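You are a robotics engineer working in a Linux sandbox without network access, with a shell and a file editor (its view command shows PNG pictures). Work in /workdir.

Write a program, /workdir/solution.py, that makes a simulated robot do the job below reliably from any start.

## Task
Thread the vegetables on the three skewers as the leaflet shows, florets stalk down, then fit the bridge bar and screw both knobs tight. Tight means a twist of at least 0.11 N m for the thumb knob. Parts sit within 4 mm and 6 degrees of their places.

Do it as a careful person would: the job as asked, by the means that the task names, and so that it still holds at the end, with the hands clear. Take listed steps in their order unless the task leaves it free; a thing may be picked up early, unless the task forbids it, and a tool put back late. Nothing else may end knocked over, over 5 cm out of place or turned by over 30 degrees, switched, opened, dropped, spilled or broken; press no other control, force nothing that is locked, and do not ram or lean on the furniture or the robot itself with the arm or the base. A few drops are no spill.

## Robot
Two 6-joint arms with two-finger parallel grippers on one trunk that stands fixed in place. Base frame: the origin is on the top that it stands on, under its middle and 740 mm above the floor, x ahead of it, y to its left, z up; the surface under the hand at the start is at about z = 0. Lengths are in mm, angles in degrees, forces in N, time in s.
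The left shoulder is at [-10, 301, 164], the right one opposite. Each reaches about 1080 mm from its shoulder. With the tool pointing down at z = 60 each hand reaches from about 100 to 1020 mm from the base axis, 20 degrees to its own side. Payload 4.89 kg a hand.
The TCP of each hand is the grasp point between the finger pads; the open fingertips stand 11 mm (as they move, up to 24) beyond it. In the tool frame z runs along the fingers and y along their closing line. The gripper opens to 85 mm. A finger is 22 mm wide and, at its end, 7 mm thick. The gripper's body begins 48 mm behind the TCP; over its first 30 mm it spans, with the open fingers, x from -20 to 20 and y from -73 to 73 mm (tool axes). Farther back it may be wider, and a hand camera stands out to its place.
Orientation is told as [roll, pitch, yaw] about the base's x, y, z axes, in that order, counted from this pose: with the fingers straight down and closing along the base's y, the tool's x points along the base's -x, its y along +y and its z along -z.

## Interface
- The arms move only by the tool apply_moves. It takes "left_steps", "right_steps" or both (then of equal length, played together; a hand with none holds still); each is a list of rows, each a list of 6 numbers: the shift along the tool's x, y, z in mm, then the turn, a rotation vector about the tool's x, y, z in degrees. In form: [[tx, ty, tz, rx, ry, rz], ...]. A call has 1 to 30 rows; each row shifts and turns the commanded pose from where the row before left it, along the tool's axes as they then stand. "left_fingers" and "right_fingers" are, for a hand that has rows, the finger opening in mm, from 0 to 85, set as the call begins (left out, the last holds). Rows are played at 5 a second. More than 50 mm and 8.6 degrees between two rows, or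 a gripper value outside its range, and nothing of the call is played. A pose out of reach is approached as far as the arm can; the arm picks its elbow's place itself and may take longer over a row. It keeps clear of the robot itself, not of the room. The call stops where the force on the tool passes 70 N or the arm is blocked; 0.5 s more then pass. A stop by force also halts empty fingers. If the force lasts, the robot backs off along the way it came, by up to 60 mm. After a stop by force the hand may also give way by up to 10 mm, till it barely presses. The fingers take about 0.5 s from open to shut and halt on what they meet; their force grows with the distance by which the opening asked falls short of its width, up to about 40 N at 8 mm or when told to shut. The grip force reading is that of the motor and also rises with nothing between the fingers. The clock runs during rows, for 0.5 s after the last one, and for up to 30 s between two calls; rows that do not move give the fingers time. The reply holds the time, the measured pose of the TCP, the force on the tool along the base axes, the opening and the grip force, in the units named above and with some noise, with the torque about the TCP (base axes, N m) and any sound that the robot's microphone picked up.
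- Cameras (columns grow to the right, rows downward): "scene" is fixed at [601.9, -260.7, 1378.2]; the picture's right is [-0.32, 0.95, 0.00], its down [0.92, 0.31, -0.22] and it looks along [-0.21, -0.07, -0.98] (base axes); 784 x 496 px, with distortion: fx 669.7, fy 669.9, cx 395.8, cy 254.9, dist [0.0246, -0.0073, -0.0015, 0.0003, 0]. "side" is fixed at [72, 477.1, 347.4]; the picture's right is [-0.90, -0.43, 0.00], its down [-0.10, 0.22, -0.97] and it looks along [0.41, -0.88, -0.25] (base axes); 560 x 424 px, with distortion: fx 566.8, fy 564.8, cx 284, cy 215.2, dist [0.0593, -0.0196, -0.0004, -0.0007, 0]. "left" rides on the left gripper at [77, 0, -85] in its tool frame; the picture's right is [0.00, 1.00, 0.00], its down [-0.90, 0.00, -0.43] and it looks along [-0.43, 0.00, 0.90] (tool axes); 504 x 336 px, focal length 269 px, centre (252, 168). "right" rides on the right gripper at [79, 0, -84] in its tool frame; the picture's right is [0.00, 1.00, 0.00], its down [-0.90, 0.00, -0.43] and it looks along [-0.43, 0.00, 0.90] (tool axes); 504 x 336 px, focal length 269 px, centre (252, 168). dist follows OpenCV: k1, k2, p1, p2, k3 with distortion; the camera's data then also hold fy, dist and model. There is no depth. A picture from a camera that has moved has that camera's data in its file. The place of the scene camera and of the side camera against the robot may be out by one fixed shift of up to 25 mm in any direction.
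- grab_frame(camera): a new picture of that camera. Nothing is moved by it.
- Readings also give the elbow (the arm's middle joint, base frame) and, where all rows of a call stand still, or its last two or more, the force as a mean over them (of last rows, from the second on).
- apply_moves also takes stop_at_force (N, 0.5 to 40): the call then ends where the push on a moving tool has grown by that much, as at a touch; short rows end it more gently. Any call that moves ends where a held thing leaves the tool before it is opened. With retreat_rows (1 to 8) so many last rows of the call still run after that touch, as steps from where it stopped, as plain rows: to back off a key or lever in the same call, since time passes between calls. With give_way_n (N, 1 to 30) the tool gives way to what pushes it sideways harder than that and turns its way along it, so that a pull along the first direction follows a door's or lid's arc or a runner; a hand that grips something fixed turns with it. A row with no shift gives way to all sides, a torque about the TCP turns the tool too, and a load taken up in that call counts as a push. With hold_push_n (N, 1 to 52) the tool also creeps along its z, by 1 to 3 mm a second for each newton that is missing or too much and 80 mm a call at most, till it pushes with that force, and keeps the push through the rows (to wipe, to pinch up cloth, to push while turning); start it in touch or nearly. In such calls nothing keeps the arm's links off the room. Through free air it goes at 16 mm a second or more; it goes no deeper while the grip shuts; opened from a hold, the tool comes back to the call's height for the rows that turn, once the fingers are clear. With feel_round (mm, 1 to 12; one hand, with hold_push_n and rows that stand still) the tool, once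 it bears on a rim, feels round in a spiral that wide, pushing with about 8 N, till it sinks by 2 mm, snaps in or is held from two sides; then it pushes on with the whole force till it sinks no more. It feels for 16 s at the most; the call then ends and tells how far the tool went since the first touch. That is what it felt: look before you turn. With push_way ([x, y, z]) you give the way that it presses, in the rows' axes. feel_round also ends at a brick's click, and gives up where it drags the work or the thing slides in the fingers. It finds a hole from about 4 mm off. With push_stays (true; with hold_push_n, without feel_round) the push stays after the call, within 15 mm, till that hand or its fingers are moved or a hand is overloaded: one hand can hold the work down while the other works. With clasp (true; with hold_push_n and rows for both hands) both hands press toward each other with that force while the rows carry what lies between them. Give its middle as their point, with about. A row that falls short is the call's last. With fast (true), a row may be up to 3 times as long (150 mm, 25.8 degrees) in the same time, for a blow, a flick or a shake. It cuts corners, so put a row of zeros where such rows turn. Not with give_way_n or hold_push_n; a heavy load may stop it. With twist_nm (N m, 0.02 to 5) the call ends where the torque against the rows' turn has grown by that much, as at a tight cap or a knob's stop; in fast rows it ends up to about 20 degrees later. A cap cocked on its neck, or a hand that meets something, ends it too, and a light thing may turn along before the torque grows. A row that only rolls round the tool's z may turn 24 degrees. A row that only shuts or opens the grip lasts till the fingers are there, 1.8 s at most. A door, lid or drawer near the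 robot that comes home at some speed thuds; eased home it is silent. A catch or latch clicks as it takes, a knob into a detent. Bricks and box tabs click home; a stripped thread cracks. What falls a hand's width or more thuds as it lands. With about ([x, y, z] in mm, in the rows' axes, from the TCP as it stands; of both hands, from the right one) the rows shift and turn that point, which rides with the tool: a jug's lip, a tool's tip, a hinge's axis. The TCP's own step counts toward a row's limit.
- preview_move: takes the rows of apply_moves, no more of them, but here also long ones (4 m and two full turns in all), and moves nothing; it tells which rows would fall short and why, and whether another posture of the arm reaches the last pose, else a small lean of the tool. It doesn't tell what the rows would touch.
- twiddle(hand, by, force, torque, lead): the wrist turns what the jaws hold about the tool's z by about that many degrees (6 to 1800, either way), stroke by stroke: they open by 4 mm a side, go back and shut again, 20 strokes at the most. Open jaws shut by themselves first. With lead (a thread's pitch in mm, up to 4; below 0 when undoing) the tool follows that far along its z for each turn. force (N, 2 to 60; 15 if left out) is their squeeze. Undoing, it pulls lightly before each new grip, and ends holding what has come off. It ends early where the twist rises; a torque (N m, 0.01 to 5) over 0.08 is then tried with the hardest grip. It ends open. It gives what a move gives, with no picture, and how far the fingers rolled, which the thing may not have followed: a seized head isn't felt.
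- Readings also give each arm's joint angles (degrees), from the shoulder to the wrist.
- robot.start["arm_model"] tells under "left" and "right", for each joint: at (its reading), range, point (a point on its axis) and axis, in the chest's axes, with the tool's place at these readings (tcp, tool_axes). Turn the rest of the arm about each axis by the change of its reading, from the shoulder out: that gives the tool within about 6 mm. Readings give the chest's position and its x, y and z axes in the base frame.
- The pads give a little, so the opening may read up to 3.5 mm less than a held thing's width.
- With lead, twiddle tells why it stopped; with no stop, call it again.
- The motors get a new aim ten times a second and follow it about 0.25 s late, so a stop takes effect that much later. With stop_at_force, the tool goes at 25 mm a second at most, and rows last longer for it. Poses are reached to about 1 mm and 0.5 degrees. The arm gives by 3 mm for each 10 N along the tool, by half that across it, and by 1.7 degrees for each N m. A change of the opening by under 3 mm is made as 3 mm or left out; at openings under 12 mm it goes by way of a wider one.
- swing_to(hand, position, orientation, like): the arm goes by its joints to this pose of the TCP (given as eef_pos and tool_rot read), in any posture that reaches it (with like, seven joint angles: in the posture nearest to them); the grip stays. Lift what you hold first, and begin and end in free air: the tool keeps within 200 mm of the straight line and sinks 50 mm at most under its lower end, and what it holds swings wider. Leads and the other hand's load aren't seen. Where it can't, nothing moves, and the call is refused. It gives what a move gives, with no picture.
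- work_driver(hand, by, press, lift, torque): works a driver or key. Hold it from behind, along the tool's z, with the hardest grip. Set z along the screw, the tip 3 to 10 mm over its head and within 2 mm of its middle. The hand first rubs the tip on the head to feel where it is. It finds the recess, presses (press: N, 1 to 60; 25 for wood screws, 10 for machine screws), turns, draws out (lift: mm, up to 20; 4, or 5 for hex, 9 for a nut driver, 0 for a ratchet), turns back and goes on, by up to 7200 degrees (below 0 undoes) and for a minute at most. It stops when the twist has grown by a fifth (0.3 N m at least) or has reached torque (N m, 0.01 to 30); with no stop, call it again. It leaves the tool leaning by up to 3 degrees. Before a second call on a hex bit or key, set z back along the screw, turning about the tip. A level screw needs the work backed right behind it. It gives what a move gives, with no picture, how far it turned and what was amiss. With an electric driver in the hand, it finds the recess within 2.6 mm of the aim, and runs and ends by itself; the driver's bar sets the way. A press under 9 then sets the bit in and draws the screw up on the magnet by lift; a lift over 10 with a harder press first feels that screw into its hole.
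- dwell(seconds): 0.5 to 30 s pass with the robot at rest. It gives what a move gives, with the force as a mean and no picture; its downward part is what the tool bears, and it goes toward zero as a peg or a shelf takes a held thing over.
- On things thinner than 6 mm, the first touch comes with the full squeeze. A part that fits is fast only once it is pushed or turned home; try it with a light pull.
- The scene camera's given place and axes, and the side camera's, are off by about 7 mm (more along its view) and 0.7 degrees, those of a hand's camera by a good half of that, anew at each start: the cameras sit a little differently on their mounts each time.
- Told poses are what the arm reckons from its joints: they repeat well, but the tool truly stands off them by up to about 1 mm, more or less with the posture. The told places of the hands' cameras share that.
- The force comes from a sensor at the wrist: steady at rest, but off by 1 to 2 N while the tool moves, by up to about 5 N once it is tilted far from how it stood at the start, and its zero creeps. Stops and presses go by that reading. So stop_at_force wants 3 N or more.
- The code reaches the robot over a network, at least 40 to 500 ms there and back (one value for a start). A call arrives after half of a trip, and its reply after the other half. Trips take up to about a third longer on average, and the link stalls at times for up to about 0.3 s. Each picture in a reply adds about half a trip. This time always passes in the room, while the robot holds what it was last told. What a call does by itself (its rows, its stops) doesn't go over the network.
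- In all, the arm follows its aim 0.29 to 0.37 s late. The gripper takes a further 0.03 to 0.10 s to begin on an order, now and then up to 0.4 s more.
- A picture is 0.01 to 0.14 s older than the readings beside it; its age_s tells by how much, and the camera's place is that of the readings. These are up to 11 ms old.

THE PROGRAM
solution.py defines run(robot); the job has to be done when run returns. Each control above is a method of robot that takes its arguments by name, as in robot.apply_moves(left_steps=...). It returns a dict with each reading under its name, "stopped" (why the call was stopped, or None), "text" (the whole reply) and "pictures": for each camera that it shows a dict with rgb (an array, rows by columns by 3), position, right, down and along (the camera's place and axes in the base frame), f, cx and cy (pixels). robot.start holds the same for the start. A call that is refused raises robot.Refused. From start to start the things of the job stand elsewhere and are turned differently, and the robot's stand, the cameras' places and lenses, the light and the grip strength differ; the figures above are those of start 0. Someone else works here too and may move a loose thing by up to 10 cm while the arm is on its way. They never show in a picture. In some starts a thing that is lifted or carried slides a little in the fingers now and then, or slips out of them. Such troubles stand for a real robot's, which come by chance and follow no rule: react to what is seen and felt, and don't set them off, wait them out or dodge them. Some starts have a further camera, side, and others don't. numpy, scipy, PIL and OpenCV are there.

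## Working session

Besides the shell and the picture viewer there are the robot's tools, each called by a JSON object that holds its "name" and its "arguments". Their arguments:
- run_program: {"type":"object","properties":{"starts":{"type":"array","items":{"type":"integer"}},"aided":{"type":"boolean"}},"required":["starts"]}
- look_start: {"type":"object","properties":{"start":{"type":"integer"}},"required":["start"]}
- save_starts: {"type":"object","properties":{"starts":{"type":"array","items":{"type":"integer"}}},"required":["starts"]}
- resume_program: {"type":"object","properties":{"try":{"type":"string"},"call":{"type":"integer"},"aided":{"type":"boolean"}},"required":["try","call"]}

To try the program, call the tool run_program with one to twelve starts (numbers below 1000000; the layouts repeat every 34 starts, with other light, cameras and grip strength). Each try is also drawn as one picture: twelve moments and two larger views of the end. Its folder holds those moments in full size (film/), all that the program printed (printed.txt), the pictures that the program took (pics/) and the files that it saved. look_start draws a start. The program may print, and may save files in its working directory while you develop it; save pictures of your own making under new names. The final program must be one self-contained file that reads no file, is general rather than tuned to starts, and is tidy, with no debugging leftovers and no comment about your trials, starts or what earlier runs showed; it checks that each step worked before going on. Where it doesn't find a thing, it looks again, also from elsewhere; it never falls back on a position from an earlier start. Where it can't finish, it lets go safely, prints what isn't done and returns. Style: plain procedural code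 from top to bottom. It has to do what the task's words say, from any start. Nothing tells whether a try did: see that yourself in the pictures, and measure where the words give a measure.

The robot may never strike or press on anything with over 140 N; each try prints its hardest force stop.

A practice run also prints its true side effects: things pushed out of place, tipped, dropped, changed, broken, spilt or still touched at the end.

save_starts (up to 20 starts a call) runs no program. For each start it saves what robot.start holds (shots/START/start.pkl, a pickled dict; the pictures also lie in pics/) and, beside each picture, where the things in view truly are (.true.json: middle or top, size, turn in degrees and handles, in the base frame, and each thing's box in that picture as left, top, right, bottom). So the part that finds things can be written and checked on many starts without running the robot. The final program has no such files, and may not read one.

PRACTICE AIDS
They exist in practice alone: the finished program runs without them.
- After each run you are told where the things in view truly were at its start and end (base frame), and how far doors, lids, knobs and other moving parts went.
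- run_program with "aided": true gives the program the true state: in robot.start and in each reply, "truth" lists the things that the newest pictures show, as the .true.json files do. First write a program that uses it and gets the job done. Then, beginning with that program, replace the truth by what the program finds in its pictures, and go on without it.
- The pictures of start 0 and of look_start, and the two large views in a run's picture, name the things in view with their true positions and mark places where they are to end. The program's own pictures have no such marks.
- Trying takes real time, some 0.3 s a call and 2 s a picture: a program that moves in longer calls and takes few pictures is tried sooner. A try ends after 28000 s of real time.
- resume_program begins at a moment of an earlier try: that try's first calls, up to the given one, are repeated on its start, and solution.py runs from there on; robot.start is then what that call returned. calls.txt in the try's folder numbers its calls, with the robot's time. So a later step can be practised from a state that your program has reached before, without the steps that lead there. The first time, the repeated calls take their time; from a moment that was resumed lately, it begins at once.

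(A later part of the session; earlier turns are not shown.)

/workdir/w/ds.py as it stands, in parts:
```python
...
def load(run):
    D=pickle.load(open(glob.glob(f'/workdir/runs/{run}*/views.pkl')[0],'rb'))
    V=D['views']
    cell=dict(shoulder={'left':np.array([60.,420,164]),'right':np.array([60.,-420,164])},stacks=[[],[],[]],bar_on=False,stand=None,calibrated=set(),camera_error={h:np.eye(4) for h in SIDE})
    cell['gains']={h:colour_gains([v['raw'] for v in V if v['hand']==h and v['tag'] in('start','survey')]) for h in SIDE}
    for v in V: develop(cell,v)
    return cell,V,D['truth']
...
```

{"name": "run_program", "arguments": {"starts": [306,336,355,316,362,343]}}

```text
start 306: the program ran to its end; ended at 1936 s after 846 calls; force stops 0; side effects: none; picture: runs/056_start306/film.png
truly, at the start (base frame, mm): roasting stand middle [353.0, -418.0, 62.0], turned -101.0 degrees; corn cob round middle [191.0, -154.0, 11.0], turned -45.0 degrees; pepper square middle [163.0, -565.0, 6.0], turned -178.0 degrees; courgette round middle [185.0, -373.0, 10.0], turned 91.0 degrees; cored floret middle [197.0, -740.0, 16.0], turned -20.0 degrees; courgette round middle [186.0, -502.0, 10.0], turned 117.0 degrees; cored floret middle [423.0, -723.0, 24.0], turned -89.0 degrees; corn cob round middle [559.0, -155.0, 11.0], turned 48.0 degrees; pepper square middle [154.0, -639.0, 6.0], turned -85.0 degrees; pepper square middle [331.0, -638.0, 14.0], turned 167.0 degrees; courgette round middle [424.0, -185.0, 18.0], turned 10.0 degrees; cored floret middle [487.0, -698.0, 24.0], turned 1.0 degrees; corn cob round middle [423.0, -38.0, 11.0], turned 71.0 degrees; bridge bar middle [480.0, -443.0, 5.0], turned -94.0 degrees; thumb knob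 middle [160.0, -322.0, 9.0], turned 91.0 degrees; thumb knob middle [248.0, -325.0, 9.0], turned -152.0 degrees
truly, at the end (base frame, mm): roasting stand middle [351.0, -412.0, 62.0], turned -101.0 degrees; corn cob round middle [351.0, -411.0, 79.0], turned 31.0 degrees; pepper square middle [363.0, -347.0, 44.0], turned -12.0 degrees; courgette round middle [351.0, -411.0, 26.0], turned 168.0 degrees; cored floret middle [364.0, -347.0, 86.0], turned -90.0 degrees; courgette round middle [339.0, -476.0, 38.0], turned 8.0 degrees; cored floret middle [338.0, -477.0, 64.0], turned 2.0 degrees; corn cob round middle [364.0, -347.0, 27.0], turned 110.0 degrees; pepper square middle [350.0, -412.0, 96.0], turned -10.0 degrees; pepper square middle [338.0, -477.0, 22.0], turned 78.0 degrees; courgette round middle [363.0, -348.0, 60.0], turned 81.0 degrees; cored floret middle [350.0, -411.0, 52.0], turned -93.0 degrees; corn cob round middle [338.0, -477.0, 91.0], turned 180.0 degrees; bridge bar middle [350.0, -411.0, 107.0], turned 79.0 degrees; thumb knob middle [338.0, -476.0, 120.0], turned 165.0 degrees; thumb knob middle [363.0, -347.0, 120.0], turned -103.0 degrees
Done: all threaded, the bar is on and both knobs are tight.

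start 336: the program ran to its end; ended at 1666 s after 836 calls; force stops 0; side effects: none; picture: runs/056_start336/film.png
truly, at the start (base frame, mm): roasting stand middle [372.0, -226.0, 62.0], turned -89.0 degrees; corn cob round middle [164.0, -179.0, 11.0], turned -101.0 degrees; pepper square middle [550.0, -582.0, 6.0], turned 126.0 degrees; courgette round middle [375.0, 117.0, 10.0], turned 27.0 degrees; cored floret middle [371.0, -365.0, 17.0], turned -65.0 degrees; courgette round middle [236.0, 106.0, 10.0], turned -146.0 degrees; cored floret middle [479.0, -347.0, 16.0], turned -131.0 degrees; corn cob round middle [231.0, -188.0, 11.0], turned 2.0 degrees; pepper square middle [198.0, -273.0, 6.0], turned -166.0 degrees; pepper square middle [603.0, -509.0, 6.0], turned 89.0 degrees; courgette round middle [493.0, -162.0, 10.0], turned -72.0 degrees; corn cob round middle [136.0, -64.0, 11.0], turned -77.0 degrees; bridge bar middle [466.0, -218.0, 5.0], turned -84.0 degrees; thumb knob middle [259.0, -300.0, 9.0], turned -132.0 degrees; thumb knob middle [261.0, -237.0, 9.0], turned 84.0 degrees; leaflet middle [632.0, -240.0, 133.0], turned -90.0 degrees
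truly, at the end (base frame, mm): roasting stand middle [370.0, -225.0, 62.0], turned -89.0 degrees; corn cob round middle [370.0, -225.0, 79.0], turned 180.0 degrees; pepper square middle [369.0, -225.0, 96.0], turned -179.0 degrees; courgette round middle [372.0, -290.0, 38.0], turned 115.0 degrees; cored floret middle [371.0, -290.0, 64.0], turned -15.0 degrees; courgette round middle [369.0, -158.0, 60.0], turned -44.0 degrees; cored floret middle [370.0, -225.0, 52.0], turned -1.0 degrees; corn cob round middle [369.0, -158.0, 27.0], turned 99.0 degrees; pepper square middle [372.0, -290.0, 22.0], turned -89.0 degrees; pepper square middle [369.0, -160.0, 44.0], turned 92.0 degrees; courgette round middle [371.0, -224.0, 26.0], turned -160.0 degrees; cored floret middle [370.0, -160.0, 86.0], turned -96.0 degrees; corn cob round middle [371.0, -291.0, 91.0], turned -166.0 degrees; bridge bar middle [370.0, -223.0, 107.0], turned 91.0 degrees; thumb knob middle [370.0, -158.0, 120.0], turned 107.0 degrees; thumb knob middle [371.0, -290.0, 120.0], turned 129.0 degrees
Done: all threaded, the bar is on and both knobs are tight.

start 355: the program ran to its end; ended at 1396 s after 683 calls; force stops 0; side effects: none; picture: runs/056_start355/film.png
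truly, at the start (base frame, mm): roasting stand middle [331.0, -119.0, 62.0], turned -90.0 degrees; corn cob round middle [333.0, 106.0, 19.0], turned 141.0 degrees; pepper square middle [207.0, -36.0, 6.0], turned -175.0 degrees; courgette round middle [168.0, 155.0, 10.0], turned 63.0 degrees; cored floret middle [420.0, -352.0, 24.0], turned 134.0 degrees; courgette round middle [347.0, 228.0, 10.0], turned 163.0 degrees; cored floret middle [302.0, -308.0, 24.0], turned -35.0 degrees; corn cob round middle [419.0, 244.0, 11.0], turned -170.0 degrees; pepper square middle [199.0, -134.0, 6.0], turned 36.0 degrees; pepper square middle [161.0, -344.0, 6.0], turned -80.0 degrees; courgette round middle [501.0, 56.0, 15.0], turned 84.0 degrees; cored floret middle [605.0, -474.0, 16.0], turned 129.0 degrees; corn cob round middle [482.0, 178.0, 15.0], turned 91.0 degrees; bridge bar middle [447.0, -160.0, 5.0], turned -78.0 degrees; thumb knob middle [250.0, 248.0, 9.0], turned 24.0 degrees; thumb knob middle [172.0, 26.0, 9.0], turned -169.0 degrees
truly, at the end (base frame, mm): roasting stand middle [328.0, -117.0, 62.0], turned -91.0 degrees; corn cob round middle [328.0, -51.0, 27.0], turned -78.0 degrees; pepper square middle [329.0, -51.0, 44.0], turned -3.0 degrees; courgette round middle [329.0, -52.0, 60.0], turned 105.0 degrees; cored floret middle [328.0, -182.0, 64.0], turned 65.0 degrees; courgette round middle [328.0, -184.0, 38.0], turned 78.0 degrees; cored floret middle [328.0, -117.0, 52.0], turned -127.0 degrees; corn cob round middle [328.0, -183.0, 91.0], turned -80.0 degrees; pepper square middle [327.0, -184.0, 22.0], turned -91.0 degrees; pepper square middle [329.0, -116.0, 96.0], turned 91.0 degrees; courgette round middle [328.0, -116.0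, 26.0], turned -33.0 degrees; cored floret middle [330.0, -52.0, 86.0], turned 113.0 degrees; corn cob round middle [329.0, -116.0, 79.0], turned -159.0 degrees; bridge bar middle [328.0, -117.0, 107.0], turned -90.0 degrees; thumb knob middle [329.0, -51.0, 120.0], turned 58.0 degrees; thumb knob middle [328.0, -183.0, 120.0], turned -105.0 degrees
Done: all threaded, the bar is on and both knobs are tight.

start 316: the program ran to its end; ended at 1352 s after 667 calls; force stops 0; side effects: none; picture: runs/056_start316/film.png
truly, at the start (base frame, mm): roasting stand middle [385.0, -553.0, 62.0], turned 90.0 degrees; corn cob round middle [328.0, -392.0, 19.0], turned -132.0 degrees; pepper square middle [296.0, -727.0, 14.0], turned -90.0 degrees; courgette round middle [124.0, -262.0, 10.0], turned -150.0 degrees; cored floret middle [186.0, -495.0, 16.0], turned -92.0 degrees; courgette round middle [537.0, -170.0, 10.0], turned 97.0 degrees; cored floret middle [113.0, -785.0, 16.0], turned -115.0 degrees; corn cob round middle [257.0, -451.0, 11.0], turned -168.0 degrees; pepper square middle [655.0, -773.0, 6.0], turned -10.0 degrees; pepper square middle [291.0, -882.0, 6.0], turned -155.0 degrees; courgette round middle [316.0, -273.0, 18.0], turned 10.0 degrees; cored floret middle [186.0, -840.0, 16.0], turned 22.0 degrees; corn cob round middle [357.0, -187.0, 11.0], turned 132.0 degrees; bridge bar middle [471.0, -550.0, 5.0], turned -93.0 degrees; thumb knob middle [202.0, -608.0, 9.0], turned 66.0 degrees; thumb knob middle [256.0, -631.0, 9.0], turned -57.0 degrees
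truly, at the end (base frame, mm): roasting stand middle [380.0, -553.0, 62.0], turned 90.0 degrees; corn cob round middle [380.0, -554.0, 79.0], turned -58.0 degrees; pepper square middle [379.0, -618.0, 22.0], turned 0.0 degrees; courgette round middle [380.0, -619.0, 38.0], turned 111.0 degrees; cored floret middle [380.0, -552.0, 52.0], turned -62.0 degrees; courgette round middle [380.0, -553.0, 26.0], turned -5.0 degrees; cored floret middle [380.0, -486.0, 86.0], turned 152.0 degrees; corn cob round middle [379.0, -487.0, 27.0], turned 108.0 degrees; pepper square middle [380.0, -488.0, 44.0], turned -90.0 degrees; pepper square middle [379.0, -553.0, 96.0], turned -90.0 degrees; courgette round middle [379.0, -488.0, 60.0], turned 65.0 degrees; cored floret middle [379.0, -619.0, 64.0], turned -39.0 degrees; corn cob round middle [379.0, -619.0, 91.0], turned -135.0 degrees; bridge bar middle [379.0, -552.0, 107.0], turned -89.0 degrees; thumb knob middle [380.0, -619.0, 120.0], turned -117.0 degrees; thumb knob middle [379.0, -487.0, 120.0], turned 69.0 degrees
Done: all threaded, the bar is on and both knobs are tight.

start 362: the program ran to its end; ended at 1322 s after 677 calls; force stops 0; side effects: none; picture: runs/056_start362/film.png
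truly, at the start (base frame, mm): roasting stand middle [374.0, -152.0, 62.0], turned -90.0 degrees; corn cob round middle [274.0, -7.0, 11.0], turned 49.0 degrees; pepper square middle [190.0, -150.0, 6.0], turned -66.0 degrees; courgette round middle [339.0, 82.0, 18.0], turned 5.0 degrees; cored floret middle [202.0, -289.0, 16.0], turned -61.0 degrees; courgette round middle [475.0, -235.0, 10.0], turned -106.0 degrees; cored floret middle [388.0, -374.0, 24.0], turned 122.0 degrees; corn cob round middle [406.0, 187.0, 19.0], turned 84.0 degrees; pepper square middle [373.0, -478.0, 6.0], turned 87.0 degrees; pepper square middle [197.0, -357.0, 6.0], turned 132.0 degrees; courgette round middle [284.0, -110.0, 10.0], turned 99.0 degrees; cored floret middle [546.0, -387.0, 16.0], turned 62.0 degrees; corn cob round middle [153.0, 14.0, 11.0], turned 9.0 degrees; bridge bar middle [452.0, -110.0, 5.0], turned -91.0 degrees; thumb knob middle [153.0, -225.0, 9.0], turned -162.0 degrees; thumb knob middle [254.0, -165.0, 9.0], turned -96.0 degrees
truly, at the end (base frame, mm): roasting stand middle [372.0, -151.0, 62.0], turned -91.0 degrees; corn cob round middle [373.0, -151.0, 79.0], turned -140.0 degrees; pepper square middle [371.0, -218.0, 22.0], turned 1.0 degrees; courgette round middle [373.0, -86.0, 60.0], turned 83.0 degrees; cored floret middle [372.0, -151.0, 52.0], turned -144.0 degrees; courgette round middle [372.0, -151.0, 26.0], turned 170.0 degrees; cored floret middle [372.0, -217.0, 64.0], turned 42.0 degrees; corn cob round middle [373.0, -85.0, 27.0], turned -15.0 degrees; pepper square middle [372.0, -152.0, 96.0], turned 179.0 degrees; pepper square middle [373.0, -84.0, 44.0], turned 172.0 degrees; courgette round middle [371.0, -218.0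, 38.0], turned 26.0 degrees; cored floret middle [373.0, -85.0, 86.0], turned 5.0 degrees; corn cob round middle [371.0, -217.0, 91.0], turned -111.0 degrees; bridge bar middle [373.0, -150.0, 107.0], turned 90.0 degrees; thumb knob middle [372.0, -217.0, 120.0], turned -120.0 degrees; thumb knob middle [373.0, -85.0, 120.0], turned 72.0 degrees
Done: all threaded, the bar is on and both knobs are tight.

start 343: the program ran to its end; ended at 1324 s after 653 calls; force stops 0; side effects: none; picture: runs/056_start343/film.png
truly, at the start (base frame, mm): roasting stand middle [345.0, -155.0, 62.0], turned -98.0 degrees; corn cob round middle [179.0, -93.0, 11.0], turned -121.0 degrees; pepper square middle [300.0, -349.0, 14.0], turned -86.0 degrees; courgette round middle [103.0, 1.0, 10.0], turned -115.0 degrees; cored floret middle [249.0, -436.0, 17.0], turned -101.0 degrees; courgette round middle [554.0, 217.0, 10.0], turned 179.0 degrees; cored floret middle [400.0, -482.0, 16.0], turned 40.0 degrees; corn cob round middle [530.0, 120.0, 11.0], turned -122.0 degrees; pepper square middle [164.0, -284.0, 6.0], turned -106.0 degrees; pepper square middle [493.0, -296.0, 12.0], turned -80.0 degrees; courgette round middle [321.0, 115.0, 18.0], turned -127.0 degrees; cored floret middle [362.0, -326.0, 24.0], turned -77.0 degrees; corn cob round middle [347.0, 47.0, 19.0], turned -75.0 degrees; bridge bar middle [477.0, -159.0, 5.0], turned -79.0 degrees; thumb knob middle [343.0, 205.0, 9.0], turned -117.0 degrees; thumb knob middle [212.0, -182.0, 9.0], turned 129.0 degrees
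truly, at the end (base frame, mm): roasting stand middle [342.0, -155.0, 62.0], turned -98.0 degrees; corn cob round middle [351.0, -90.0, 27.0], turned 3.0 degrees; pepper square middle [342.0, -156.0, 96.0], turned -5.0 degrees; courgette round middle [333.0, -221.0, 38.0], turned 150.0 degrees; cored floret middle [352.0, -89.0, 86.0], turned -132.0 degrees; courgette round middle [351.0, -90.0, 60.0], turned 74.0 degrees; cored floret middle [333.0, -221.0, 64.0], turned 94.0 degrees; corn cob round middle [333.0, -221.0, 91.0], turned -38.0 degrees; pepper square middle [351.0, -90.0, 44.0], turned 172.0 degrees; pepper square middle [332.0, -221.0, 22.0], turned -99.0 degrees; courgette round middle [343.0, -156.0, 26.0], turned -46.0 degrees; cored floret middle [342.0, -154.0, 52.0], turned -176.0 degrees; corn cob round middle [342.0, -156.0, 79.0], turned 178.0 degrees; bridge bar middle [342.0, -156.0, 107.0], turned -98.0 degrees; thumb knob middle [333.0, -220.0, 120.0], turned -84.0 degrees; thumb knob middle [351.0, -89.0, 120.0], turned -33.0 degrees
Done: all threaded, the bar is on and both knobs are tight.
```

```bash
cd /workdir && ls runs/056_start306 && cat runs/056_start306/printed.txt && tail -40 runs/056_start306/calls.txt | cut -c1-260; ls w/*.py | tr '\n' ' '
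```

```text
calls.txt
film
film.png
pics
printed.txt
solution.py
Done: all threaded, the bar is on and both knobs are tight.
807 1873.3 s apply_moves
808 1874.5 s apply_moves
809 1875.7 s apply_moves
810 1877.2 s apply_moves
811 1878.5 s apply_moves
812 1879.7 s apply_moves
813 1880.9 s apply_moves
814 1882.2 s apply_moves
815 1883.5 s apply_moves
816 1884.7 s apply_moves
817 1885.9 s apply_moves
818 1888.2 s apply_moves
819 1890.0 s apply_moves
820 1892.3 s apply_moves
821 1892.8 s preview_move
822 1895.0 s apply_moves
823 1895.4 s grab_frame
824 1897.2 s apply_moves
825 1900.3 s apply_moves
826 1903.0 s apply_moves
827 1905.2 s apply_moves
828 1906.4 s apply_moves
829 1907.7 s apply_moves
830 1909.0 s apply_moves
831 1910.2 s apply_moves
832 1911.5 s apply_moves
833 1912.7 s apply_moves
834 1914.0 s apply_moves
835 1915.2 s apply_moves
836 1916.4 s apply_moves
837 1917.7 s apply_moves
838 1918.9 s apply_moves
839 1920.1 s apply_moves
840 1921.4 s apply_moves
841 1922.6 s apply_moves
842 1924.4 s apply_moves
843 1926.3 s apply_moves
844 1928.5 s apply_moves
845 1928.9 s preview_move
846 1935.6 s apply_moves
w/cam.py w/dev_base.py w/dev_data.py w/dev_grip.py w/dev_phys.py w/ds.py w/e1.py w/ed.py w/final_1.py w/final_2.py w/final_before_tidy.py w/kin0.py w/lib0.py w/mont.py w/picrun.py w/poses.py w/stat.py w/t1.py w/t2.py w/t3.py w/t_cal.py w/t_cal2.py w/t_cross.py w/t_det.py w/t_exam.py w/t_hole.py w/t_hole2.py w/t_hole3.py w/t_lean.py w/t_lean2.py w/t_pick.py w/t_plan.py w/t_plan2.py w/t_pocket.py w/t_put.py w/t_rest.py w/t_same.py w/t_tray.py w/t_tw.py w/truth.py w/x1.py w/x_data.py w/x_drop.py w/x_flip.py w/x_hard.py w/x_near.py w/x_prev.py w/x_resume.py w/x_torque.py w/x_torque2.py w/x_tray.py w/z_dev.py 
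```

View /workdir/runs/056_start306/film.png

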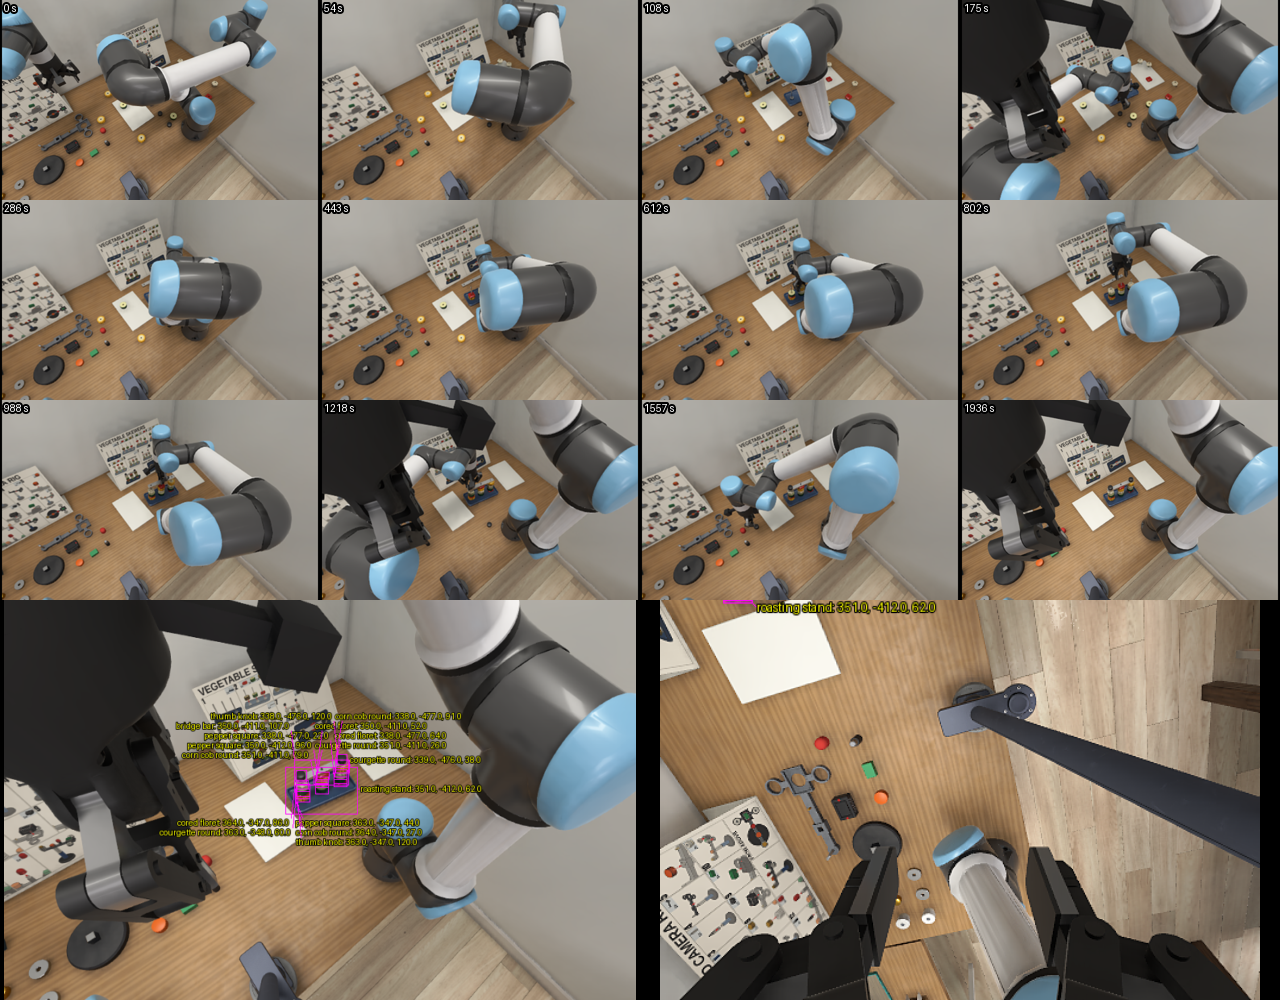

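{"name": "run_program", "arguments": {"starts": [409,1437,2050,521,7781,90217]}}

```text
start 409: the program ran to its end; ended at 1382 s after 700 calls; force stops 0; side effects: none; picture: runs/057_start409/film.png
truly, at the start (base frame, mm): roasting stand middle [361.0, -169.0, 62.0], turned -88.0 degrees; corn cob round middle [162.0, -53.0, 11.0], turned -95.0 degrees; pepper square middle [156.0, -260.0, 6.0], turned 37.0 degrees; courgette round middle [439.0, 77.0, 18.0], turned 124.0 degrees; cored floret middle [245.0, -207.0, 16.0], turned -128.0 degrees; courgette round middle [224.0, -127.0, 10.0], turned 131.0 degrees; cored floret middle [439.0, -434.0, 24.0], turned 95.0 degrees; corn cob round middle [445.0, 226.0, 11.0], turned 177.0 degrees; pepper square middle [256.0, -427.0, 14.0], turned 178.0 degrees; pepper square middle [203.0, -341.0, 6.0], turned 9.0 degrees; courgette round middle [463.0, -36.0, 17.0], turned -24.0 degrees; cored floret middle [566.0, -439.0, 16.0], turned -9.0 degrees; corn cob round middle [305.0, 201.0, 11.0], turned -14.0 degrees; bridge bar middle [477.0, -125.0, 5.0], turned -93.0 degrees; thumb knob middle [158.0, 13.0, 9.0], turned 50.0 degrees; thumb knob middle [205.0, -415.0, 9.0], turned -102.0 degrees
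truly, at the end (base frame, mm): roasting stand middle [359.0, -169.0, 62.0], turned -88.0 degrees; corn cob round middle [356.0, -103.0, 27.0], turned 31.0 degrees; pepper square middle [356.0, -102.0, 44.0], turned 92.0 degrees; courgette round middle [357.0, -103.0, 60.0], turned -177.0 degrees; cored floret middle [359.0, -168.0, 52.0], turned 7.0 degrees; courgette round middle [361.0, -235.0, 38.0], turned -132.0 degrees; cored floret middle [361.0, -235.0, 64.0], turned -43.0 degrees; corn cob round middle [362.0, -236.0, 91.0], turned -87.0 degrees; pepper square middle [359.0, -169.0, 96.0], turned 93.0 degrees; pepper square middle [362.0, -234.0, 22.0], turned 92.0 degrees; courgette round middle [359.0, -169.0, 26.0], turned -112.0 degrees; cored floret middle [357.0, -104.0, 86.0], turned -131.0 degrees; corn cob round middle [360.0, -169.0, 79.0], turned 68.0 degrees; bridge bar middle [358.0, -170.0, 107.0], turned -88.0 degrees; thumb knob middle [362.0, -235.0, 120.0], turned -71.0 degrees; thumb knob middle [356.0, -103.0, 120.0], turned -110.0 degrees
Done: all threaded, the bar is on and both knobs are tight.

start 1437: the program ran to its end; ended at 1333 s after 594 calls; force stops 0; side effects: none; picture: runs/057_start1437/film.png
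truly, at the start (base frame, mm): roasting stand middle [390.0, -155.0, 62.0], turned -90.0 degrees; corn cob round middle [249.0, 229.0, 11.0], turned 176.0 degrees; pepper square middle [137.0, -257.0, 6.0], turned -146.0 degrees; courgette round middle [283.0, -268.0, 15.0], turned -88.0 degrees; cored floret middle [529.0, -475.0, 16.0], turned 70.0 degrees; courgette round middle [488.0, -24.0, 10.0], turned 1.0 degrees; cored floret middle [192.0, -388.0, 16.0], turned -153.0 degrees; corn cob round middle [441.0, 116.0, 19.0], turned 129.0 degrees; pepper square middle [339.0, -482.0, 6.0], turned -17.0 degrees; pepper square middle [261.0, -102.0, 6.0], turned -101.0 degrees; courgette round middle [297.0, 20.0, 18.0], turned -110.0 degrees; cored floret middle [381.0, -313.0, 24.0], turned -174.0 degrees; corn cob round middle [583.0, 172.0, 11.0], turned -128.0 degrees; bridge bar middle [478.0, -151.0, 5.0], turned -96.0 degrees; thumb knob middle [286.0, -200.0, 9.0], turned -62.0 degrees; thumb knob middle [128.0, -122.0, 9.0], turned 96.0 degrees
truly, at the end (base frame, mm): roasting stand middle [388.0, -153.0, 62.0], turned -90.0 degrees; corn cob round middle [388.0, -220.0, 91.0], turned 87.0 degrees; pepper square middle [389.0, -87.0, 44.0], turned 90.0 degrees; courgette round middle [388.0, -153.0, 26.0], turned -20.0 degrees; cored floret middle [389.0, -87.0, 86.0], turned -34.0 degrees; courgette round middle [389.0, -219.0, 38.0], turned 94.0 degrees; cored floret middle [387.0, -219.0, 64.0], turned -82.0 degrees; corn cob round middle [388.0, -87.0, 27.0], turned -111.0 degrees; pepper square middle [388.0, -154.0, 96.0], turned -1.0 degrees; pepper square middle [389.0, -219.0, 22.0], turned 88.0 degrees; courgette round middle [388.0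, -87.0, 60.0], turned -27.0 degrees; cored floret middle [389.0, -153.0, 52.0], turned 14.0 degrees; corn cob round middle [387.0, -154.0, 79.0], turned -43.0 degrees; bridge bar middle [388.0, -154.0, 107.0], turned -91.0 degrees; thumb knob middle [389.0, -87.0, 120.0], turned -80.0 degrees; thumb knob middle [388.0, -219.0, 120.0], turned 141.0 degrees
Done: all threaded, the bar is on and both knobs are tight.

start 2050: the program ran to its end; ended at 1602 s after 762 calls; force stops 0; side effects: none; picture: runs/057_start2050/film.png
truly, at the start (base frame, mm): roasting stand middle [385.0, -553.0, 62.0], turned 90.0 degrees; corn cob round middle [328.0, -392.0, 19.0], turned -132.0 degrees; pepper square middle [296.0, -727.0, 14.0], turned -90.0 degrees; courgette round middle [124.0, -262.0, 10.0], turned -150.0 degrees; cored floret middle [186.0, -495.0, 16.0], turned -92.0 degrees; courgette round middle [537.0, -170.0, 10.0], turned 97.0 degrees; cored floret middle [113.0, -785.0, 16.0], turned -115.0 degrees; corn cob round middle [257.0, -451.0, 11.0], turned -168.0 degrees; pepper square middle [655.0, -773.0, 6.0], turned -10.0 degrees; pepper square middle [291.0, -882.0, 6.0], turned -155.0 degrees; courgette round middle [316.0, -273.0, 18.0], turned 10.0 degrees; cored floret middle [186.0, -840.0, 16.0], turned 22.0 degrees; corn cob round middle [357.0, -187.0, 11.0], turned 132.0 degrees; bridge bar middle [471.0, -550.0, 5.0], turned -93.0 degrees; thumb knob middle [202.0, -608.0, 9.0], turned 66.0 degrees; thumb knob middle [256.0, -631.0, 9.0], turned -57.0 degrees
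truly, at the end (base frame, mm): roasting stand middle [383.0, -550.0, 62.0], turned 90.0 degrees; corn cob round middle [384.0, -549.0, 79.0], turned 128.0 degrees; pepper square middle [382.0, -615.0, 22.0], turned 179.0 degrees; courgette round middle [383.0, -550.0, 26.0], turned 139.0 degrees; cored floret middle [383.0, -551.0, 52.0], turned 178.0 degrees; courgette round middle [383.0, -616.0, 38.0], turned 172.0 degrees; cored floret middle [384.0, -484.0, 86.0], turned 168.0 degrees; corn cob round middle [383.0, -485.0, 27.0], turned 107.0 degrees; pepper square middle [384.0, -550.0, 96.0], turned -92.0 degrees; pepper square middle [384.0, -483.0, 44.0], turned -91.0 degrees; courgette round middle [383.0, -485.0, 60.0], turned 91.0 degrees; cored floret middle [384.0, -616.0, 64.0], turned 129.0 degrees; corn cob round middle [383.0, -617.0, 91.0], turned 69.0 degrees; bridge bar middle [384.0, -552.0, 107.0], turned -90.0 degrees; thumb knob middle [383.0, -616.0, 120.0], turned -62.0 degrees; thumb knob middle [384.0, -484.0, 120.0], turned 154.0 degrees
Done: all threaded, the bar is on and both knobs are tight.

start 521: the program ran to its end; ended at 1302 s after 630 calls; force stops 0; side effects: none; picture: runs/057_start521/film.png
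truly, at the start (base frame, mm): roasting stand middle [339.0, -130.0, 62.0], turned -94.0 degrees; corn cob round middle [105.0, 120.0, 11.0], turned 52.0 degrees; pepper square middle [160.0, -173.0, 6.0], turned -16.0 degrees; courgette round middle [325.0, 117.0, 18.0], turned -50.0 degrees; cored floret middle [317.0, -406.0, 24.0], turned 8.0 degrees; courgette round middle [485.0, 66.0, 18.0], turned -55.0 degrees; cored floret middle [412.0, -406.0, 24.0], turned -113.0 degrees; corn cob round middle [103.0, -53.0, 11.0], turned -62.0 degrees; pepper square middle [422.0, -306.0, 14.0], turned 15.0 degrees; pepper square middle [239.0, -246.0, 6.0], turned -68.0 degrees; courgette round middle [391.0, 209.0, 10.0], turned -152.0 degrees; cored floret middle [565.0, -441.0, 16.0], turned 69.0 degrees; corn cob round middle [456.0, -12.0, 17.0], turned 178.0 degrees; bridge bar middle [494.0, -129.0, 5.0], turned 94.0 degrees; thumb knob middle [189.0, -108.0, 9.0], turned -22.0 degrees; thumb knob middle [105.0, -278.0, 9.0], turned 176.0 degrees
truly, at the end (base frame, mm): roasting stand middle [338.0, -128.0, 62.0], turned -95.0 degrees; corn cob round middle [334.0, -194.0, 91.0], turned 145.0 degrees; pepper square middle [345.0, -62.0, 44.0], turned -5.0 degrees; courgette round middle [338.0, -129.0, 26.0], turned 61.0 degrees; cored floret middle [338.0, -128.0, 52.0], turned -54.0 degrees; courgette round middle [334.0, -194.0, 38.0], turned 3.0 degrees; cored floret middle [333.0, -194.0, 64.0], turned -33.0 degrees; corn cob round middle [338.0, -129.0, 79.0], turned 20.0 degrees; pepper square middle [339.0, -129.0, 96.0], turned -94.0 degrees; pepper square middle [333.0, -194.0, 22.0], turned 176.0 degrees; courgette round middle [344.0,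 -62.0, 60.0], turned 130.0 degrees; cored floret middle [344.0, -62.0, 86.0], turned 172.0 degrees; corn cob round middle [343.0, -62.0, 27.0], turned -111.0 degrees; bridge bar middle [338.0, -129.0, 107.0], turned 85.0 degrees; thumb knob middle [344.0, -62.0, 120.0], turned 165.0 degrees; thumb knob middle [333.0, -194.0, 120.0], turned -135.0 degrees
Done: all threaded, the bar is on and both knobs are tight.

start 7781: the program ran to its end; ended at 1288 s after 623 calls; force stops 0; side effects: none; picture: runs/057_start7781/film.png
truly, at the start (base frame, mm): roasting stand middle [379.0, -115.0, 62.0], turned -88.0 degrees; corn cob round middle [140.0, 84.0, 11.0], turned -82.0 degrees; pepper square middle [191.0, -133.0, 6.0], turned -179.0 degrees; courgette round middle [100.0, -75.0, 10.0], turned 59.0 degrees; cored floret middle [170.0, -269.0, 16.0], turned -20.0 degrees; courgette round middle [298.0, 223.0, 10.0], turned 55.0 degrees; cored floret middle [209.0, -462.0, 16.0], turned 93.0 degrees; corn cob round middle [446.0, 181.0, 15.0], turned -40.0 degrees; pepper square middle [319.0, -281.0, 14.0], turned 4.0 degrees; pepper square middle [267.0, -192.0, 6.0], turned 119.0 degrees; courgette round middle [302.0, 50.0, 18.0], turned 127.0 degrees; cored floret middle [423.0, -469.0, 16.0], turned 175.0 degrees; corn cob round middle [467.0, 76.0, 19.0], turned -94.0 degrees; bridge bar middle [468.0, -140.0, 5.0], turned -94.0 degrees; thumb knob middle [272.0, -76.0, 9.0], turned -169.0 degrees; thumb knob middle [189.0, -194.0, 9.0], turned 148.0 degrees
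truly, at the end (base frame, mm): roasting stand middle [377.0, -111.0, 62.0], turned -89.0 degrees; corn cob round middle [377.0, -176.0, 91.0], turned -167.0 degrees; pepper square middle [377.0, -111.0, 96.0], turned 2.0 degrees; courgette round middle [378.0, -177.0, 38.0], turned 132.0 degrees; cored floret middle [378.0, -110.0, 52.0], turned -128.0 degrees; courgette round middle [376.0, -44.0, 60.0], turned -31.0 degrees; cored floret middle [375.0, -45.0, 86.0], turned 19.0 degrees; corn cob round middle [377.0, -110.0, 79.0], turned -106.0 degrees; pepper square middle [376.0, -44.0, 44.0], turned -178.0 degrees; pepper square middle [377.0, -176.0, 22.0], turned -178.0 degrees; courgette round middle [377.0, -110.0, 26.0], turned -129.0 degrees; cored floret middle [378.0, -176.0, 64.0], turned 105.0 degrees; corn cob round middle [375.0, -45.0, 27.0], turned -177.0 degrees; bridge bar middle [377.0, -111.0, 107.0], turned 91.0 degrees; thumb knob middle [375.0, -45.0, 120.0], turned -4.0 degrees; thumb knob middle [378.0, -177.0, 120.0], turned 26.0 degrees
Done: all threaded, the bar is on and both knobs are tight.

start 90217: the program ran to its end; ended at 1246 s after 615 calls; force stops 0; side effects: none; picture: runs/057_start90217/film.png
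truly, at the start (base frame, mm): roasting stand middle [331.0, -119.0, 62.0], turned -90.0 degrees; corn cob round middle [333.0, 106.0, 19.0], turned 141.0 degrees; pepper square middle [207.0, -36.0, 6.0], turned -175.0 degrees; courgette round middle [168.0, 155.0, 10.0], turned 63.0 degrees; cored floret middle [420.0, -352.0, 24.0], turned 134.0 degrees; courgette round middle [347.0, 228.0, 10.0], turned 163.0 degrees; cored floret middle [302.0, -308.0, 24.0], turned -35.0 degrees; corn cob round middle [419.0, 245.0, 11.0], turned -170.0 degrees; pepper square middle [200.0, -134.0, 6.0], turned 36.0 degrees; pepper square middle [161.0, -344.0, 6.0], turned -80.0 degrees; courgette round middle [501.0, 56.0, 15.0], turned 84.0 degrees; cored floret middle [605.0, -474.0, 16.0], turned 129.0 degrees; corn cob round middle [482.0, 178.0, 15.0], turned 91.0 degrees; bridge bar middle [447.0, -160.0, 5.0], turned -78.0 degrees; thumb knob middle [250.0, 248.0, 9.0], turned 24.0 degrees; thumb knob middle [172.0, 26.0, 9.0], turned -169.0 degrees
truly, at the end (base frame, mm): roasting stand middle [328.0, -117.0, 62.0], turned -91.0 degrees; corn cob round middle [329.0, -51.0, 27.0], turned 55.0 degrees; pepper square middle [330.0, -50.0, 44.0], turned 88.0 degrees; courgette round middle [327.0, -184.0, 38.0], turned 152.0 degrees; cored floret middle [328.0, -183.0, 64.0], turned 71.0 degrees; courgette round middle [328.0, -52.0, 60.0], turned -103.0 degrees; cored floret middle [328.0, -117.0, 52.0], turned -135.0 degrees; corn cob round middle [327.0, -183.0, 91.0], turned -94.0 degrees; pepper square middle [328.0, -184.0, 22.0], turned -91.0 degrees; pepper square middle [328.0, -116.0, 96.0], turned 91.0 degrees; courgette round middle [329.0, -117.0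, 26.0], turned -21.0 degrees; cored floret middle [328.0, -52.0, 86.0], turned 142.0 degrees; corn cob round middle [328.0, -117.0, 79.0], turned 155.0 degrees; bridge bar middle [328.0, -118.0, 107.0], turned -90.0 degrees; thumb knob middle [329.0, -51.0, 120.0], turned 32.0 degrees; thumb knob middle [328.0, -183.0, 120.0], turned 61.0 degrees
Done: all threaded, the bar is on and both knobs are tight.
```

```bash
cd /workdir && cat w/t_pick.py && cat w/stat.py && cat w/poses.py && ls runs/057_start2050/pics | head -8 && ls runs/057_start2050/pics | wc -l && cat runs/057_start2050/pics/$(ls runs/057_start2050/pics | grep json | sed -n 30p)
```

```text
import glob,json,cv2,numpy as np,os
runs=[os.path.dirname(f) for f in sorted(glob.glob('runs/047_start2[123]*/calls.txt'))];ends=[];rows=[]
for r in runs:
    F=sorted(glob.glob(r+'/pics/*_left.png')+glob.glob(r+'/pics/*_right.png'),key=lambda f:int(os.path.basename(f).split('_')[0]))
    D=[json.load(open(f[:-3]+'json')) for f in F]
    tcp=[]
    for d in D:
        a,dn=np.array(d['along']),np.array(d['down']);x=-.43*a-.9*dn;z=.9*a-.43*dn
        tcp.append(np.array(d['position'])-78*x+85*z)
    tcp=np.array(tcp);picks=[k for k in range(len(F)) if tcp[k,2]<52]
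    print(r[9:],len(picks),'picks; twiddles',open(r+'/calls.txt').read().count('twiddle'))
    rows.append(np.hstack([cv2.resize(cv2.imread(F[k])[130:,149:355],(76,76),interpolation=cv2.INTER_AREA) for k in picks]+[np.zeros((76,76,3),'u1')]*(24-len(picks))))
    cv2.putText(rows[-1],r[14:],(1765,45),0,.7,(255,255,255),2)
    json.dump(dict(F=F,picks=picks,tcp=tcp.tolist()),open('w/picks_%s.json'%r[14:],'w'))
cv2.imwrite('w/b.png',np.vstack(rows))
import json,glob,pickle,numpy as np
import sys
for s in range(34):
    st=pickle.load(open(f'shots/{s}/start.pkl','rb'))
    th={}
    for f in glob.glob(f'shots/{s}/pics/*.true.json'):
        for t in json.load(open(f))['things']:
            th[(t['name'],tuple(t['centre']))]=t
    S=[t for t in th.values() if t['name']=='roasting stand'][0]
    B=[t for t in th.values() if t['name']=='bridge bar']
    B=B[0] if B else None
    print(s,len(th),list(st['pictures']),'L',st['left_eef_pos'],st['left_tool_rot'],'R',st['right_eef_pos'],st['right_tool_rot'],'stand',S['centre'],S['size'],S['yaw'],'bar',B and (B['centre'],B['yaw']), 'f',st['pictures']['left']['f'],st['pictures']['right']['f'],st['pictures']['right']['rgb'].shape,st['pictures']['right'].get('dist'))
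    print('    tilt:',[(t['name'],t['tilt'],t['foot_top_z']) for t in th.values() if t['tilt']], 'base',st['arm_model']['left']['point'][0],st['arm_model']['right']['point'][0],st['chest position'])
import json,numpy as np,glob,os,sys
np.set_printoptions(suppress=True)
run=sys.argv[1]
for n in range(int(sys.argv[2]),int(sys.argv[3])+1):
    f=glob.glob(f'/workdir/runs/{run}/pics/{n:03d}_*.json')
    if not f: continue
    j=json.load(open(f[0]))
    C=np.array([j['right'],j['down'],j['along']]).T
    M=np.array([[0,1,0],[-.9025,0,-.4307],[-.4307,0,.9025]]).T
    T=C@M.T
    p=np.array(j['position'])-T@np.array([78,0,-85])
    print(os.path.basename(f[0]),p.round(0),'z',T[:,2].round(2),'lean',np.degrees(np.arccos(min(1,-T[2,2]))).round(1),'x_z',T[2,0].round(2),'y',T[:,1].round(2))
000_left.json
000_left.png
000_right.json
000_right.png
000_scene.json
000_scene.png
000_side.json
000_side.png
270
{"position": [193.5, -232.5, 180.6], "right": [0.6467, 0.7628, -0.0052], "down": [0.7618, -0.6454, 0.0554], "along": [0.0389, -0.0397, -0.9985], "f": 269.1, "cx": 252.0, "cy": 168.0, "age_s": 0.085}
```

```bash
cd /workdir && sed -i "s#runs/047_start2\[123\]\*/calls.txt#runs/05[67]_start*/calls.txt#; s#(24-len(picks))#(30-len(picks))#; s#(1765,45)#(2190,45)#" w/t_pick.py && python3 w/t_pick.py
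```

```text
start306 17 picks; twiddles 6
start316 16 picks; twiddles 7
start336 17 picks; twiddles 8
start343 15 picks; twiddles 7
start355 17 picks; twiddles 8
start362 17 picks; twiddles 8
start1437 15 picks; twiddles 8
start2050 15 picks; twiddles 8
start409 18 picks; twiddles 7
start521 15 picks; twiddles 8
start7781 15 picks; twiddles 8
start90217 15 picks; twiddles 7
```

View /workdir/w/b.png

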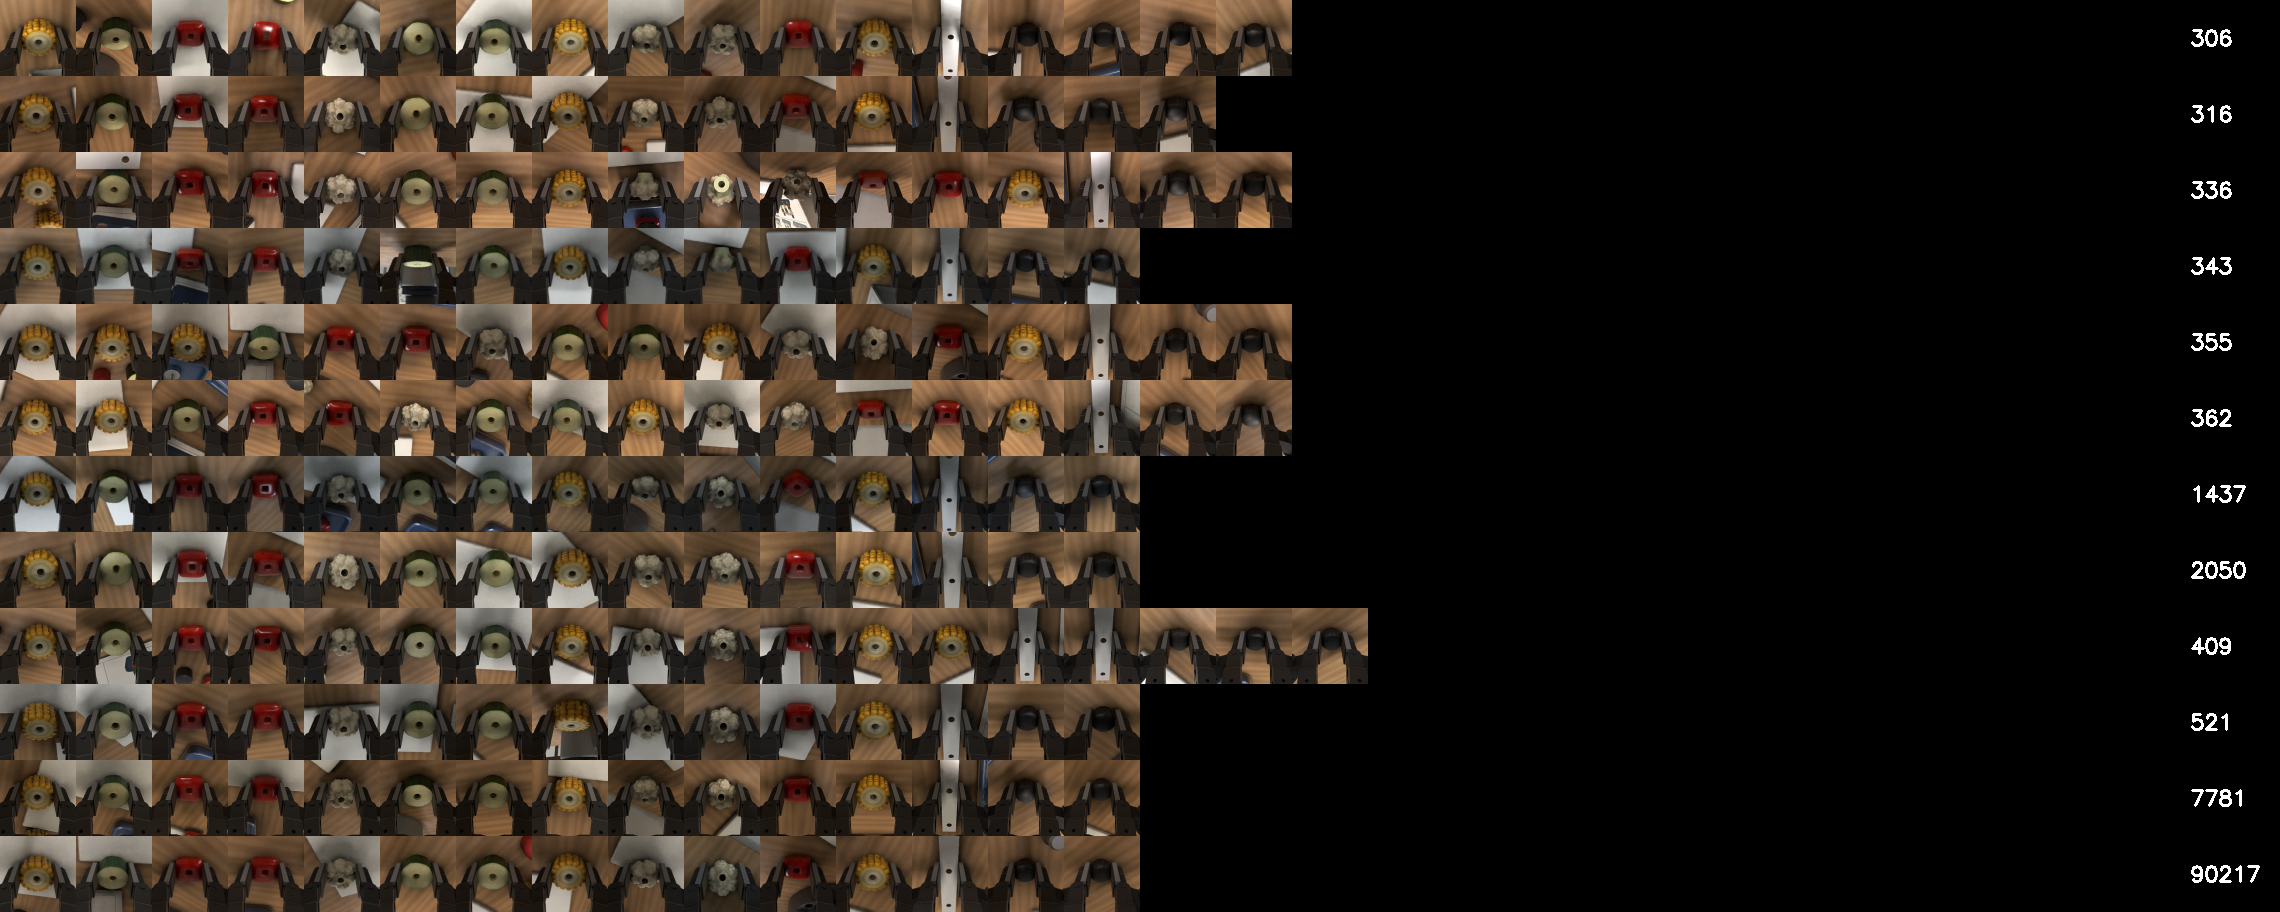

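```bash
cd /workdir && cat > w/t_re.py <<'E'
import json,cv2,numpy as np,os,sys
# rows: pictures from a pick to the next pick of the same part
cases=[('306',13),('306',15),('316',13),('316',14),('336',9),('336',11),('355',0),('355',1),('362',0),('362',11),('409',11),('409',13),('409',15),('409',16)]
rows=[]
for s,k in cases:
    d=json.load(open(f'w/picks_{s}.json'));F,p,t=d['F'],d['picks'],np.array(d['tcp'])
    a,b=p[k],p[k+1]
    print(s,k,'pics',os.path.basename(F[a]),os.path.basename(F[b]),'n',b-a,'from',t[a].round(0),'to',t[b].round(0))
    idx=list(range(a,b+1))[:11]
    ims=[cv2.resize(cv2.imread(F[i]),(168,112),interpolation=cv2.INTER_AREA) for i in idx]
    for im,i in zip(ims,idx): cv2.putText(im,s+' '+os.path.basename(F[i])[:5],(2,12),0,.4,(0,255,255),1)
    rows.append(np.hstack(ims+[np.zeros((112,168,3),'u1')]*(11-len(ims))))
cv2.imwrite('w/b.png',np.vstack(rows))
E
python3 w/t_re.py
cat > w/t_end.py <<'E'
import glob,json,cv2,numpy as np,os
ims=[]
for r in sorted(glob.glob('runs/05[67]_start*')):
    d=json.load(open('w/picks_%s.json'%r[14:]));F,p,t=d['F'],d['picks'],np.array(d['tcp'])
    print(r,sorted(os.listdir(r+'/film'))[-3:])
E
python3 w/t_end.py
```

```text
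306 13 pics 576_left.png 722_left.png n 9 from [ 248. -325.   30.] to [ 247. -389.   27.]
306 15 pics 753_left.png 782_right.png n 6 from [ 160. -323.   31.] to [336. -85.  26.]
316 13 pics 522_right.png 556_right.png n 7 from [ 255. -631.   26.] to [ 203. -609.   28.]
316 14 pics 556_right.png 583_right.png n 6 from [ 203. -609.   28.] to [ 536. -804.   26.]
336 9 pics 508_right.png 535_right.png n 6 from [ 200. -464.   25.] to [447. 127.  33.]
336 11 pics 568_right.png 595_right.png n 6 from [ 543. -575.   27.] to [449. 120.  25.]
355 0 pics 072_left.png 100_left.png n 6 from [331. 106.  33.] to [418. 245.  25.]
355 1 pics 100_left.png 125_left.png n 6 from [418. 245.  25.] to [334.  16.  33.]
362 0 pics 068_left.png 105_left.png n 7 from [275.  -8.  26.] to [409. 187.  33.]
362 11 pics 417_left.png 444_left.png n 6 from [ 374. -474.   29.] to [229. -66.  26.]
409 11 pics 427_left.png 449_left.png n 6 from [445. 226.  24.] to [445. 226.  24.]
409 13 pics 477_left.png 499_left.png n 6 from [ 478. -126.   26.] to [ 473. -125.   26.]
409 15 pics 529_left.png 556_left.png n 6 from [ 208. -413.   28.] to [234. -54.  27.]
409 16 pics 556_left.png 596_left.png n 7 from [234. -54.  27.] to [159.  13.  27.]
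runs/056_start306 ['09_1218s.png', '10_1557s.png', '11_1936s.png']
runs/056_start316 ['09_878s.png', '10_1190s.png', '11_1352s.png']
runs/056_start336 ['09_1068s.png', '10_1387s.png', '11_1666s.png']
runs/056_start343 ['09_920s.png', '10_1184s.png', '11_1324s.png']
runs/056_start355 ['09_951s.png', '10_1257s.png', '11_1396s.png']
runs/056_start362 ['09_881s.png', '10_1180s.png', '11_1322s.png']
runs/057_start1437 ['09_903s.png', '10_1178s.png', '11_1333s.png']
runs/057_start2050 ['09_1094s.png', '10_1308s.png', '11_1602s.png']
runs/057_start409 ['09_922s.png', '10_1114s.png', '11_1382s.png']
runs/057_start521 ['09_872s.png', '10_1152s.png', '11_1302s.png']
runs/057_start7781 ['09_868s.png', '10_1142s.png', '11_1288s.png']
runs/057_start90217 ['09_897s.png', '10_1101s.png', '11_1246s.png']
```

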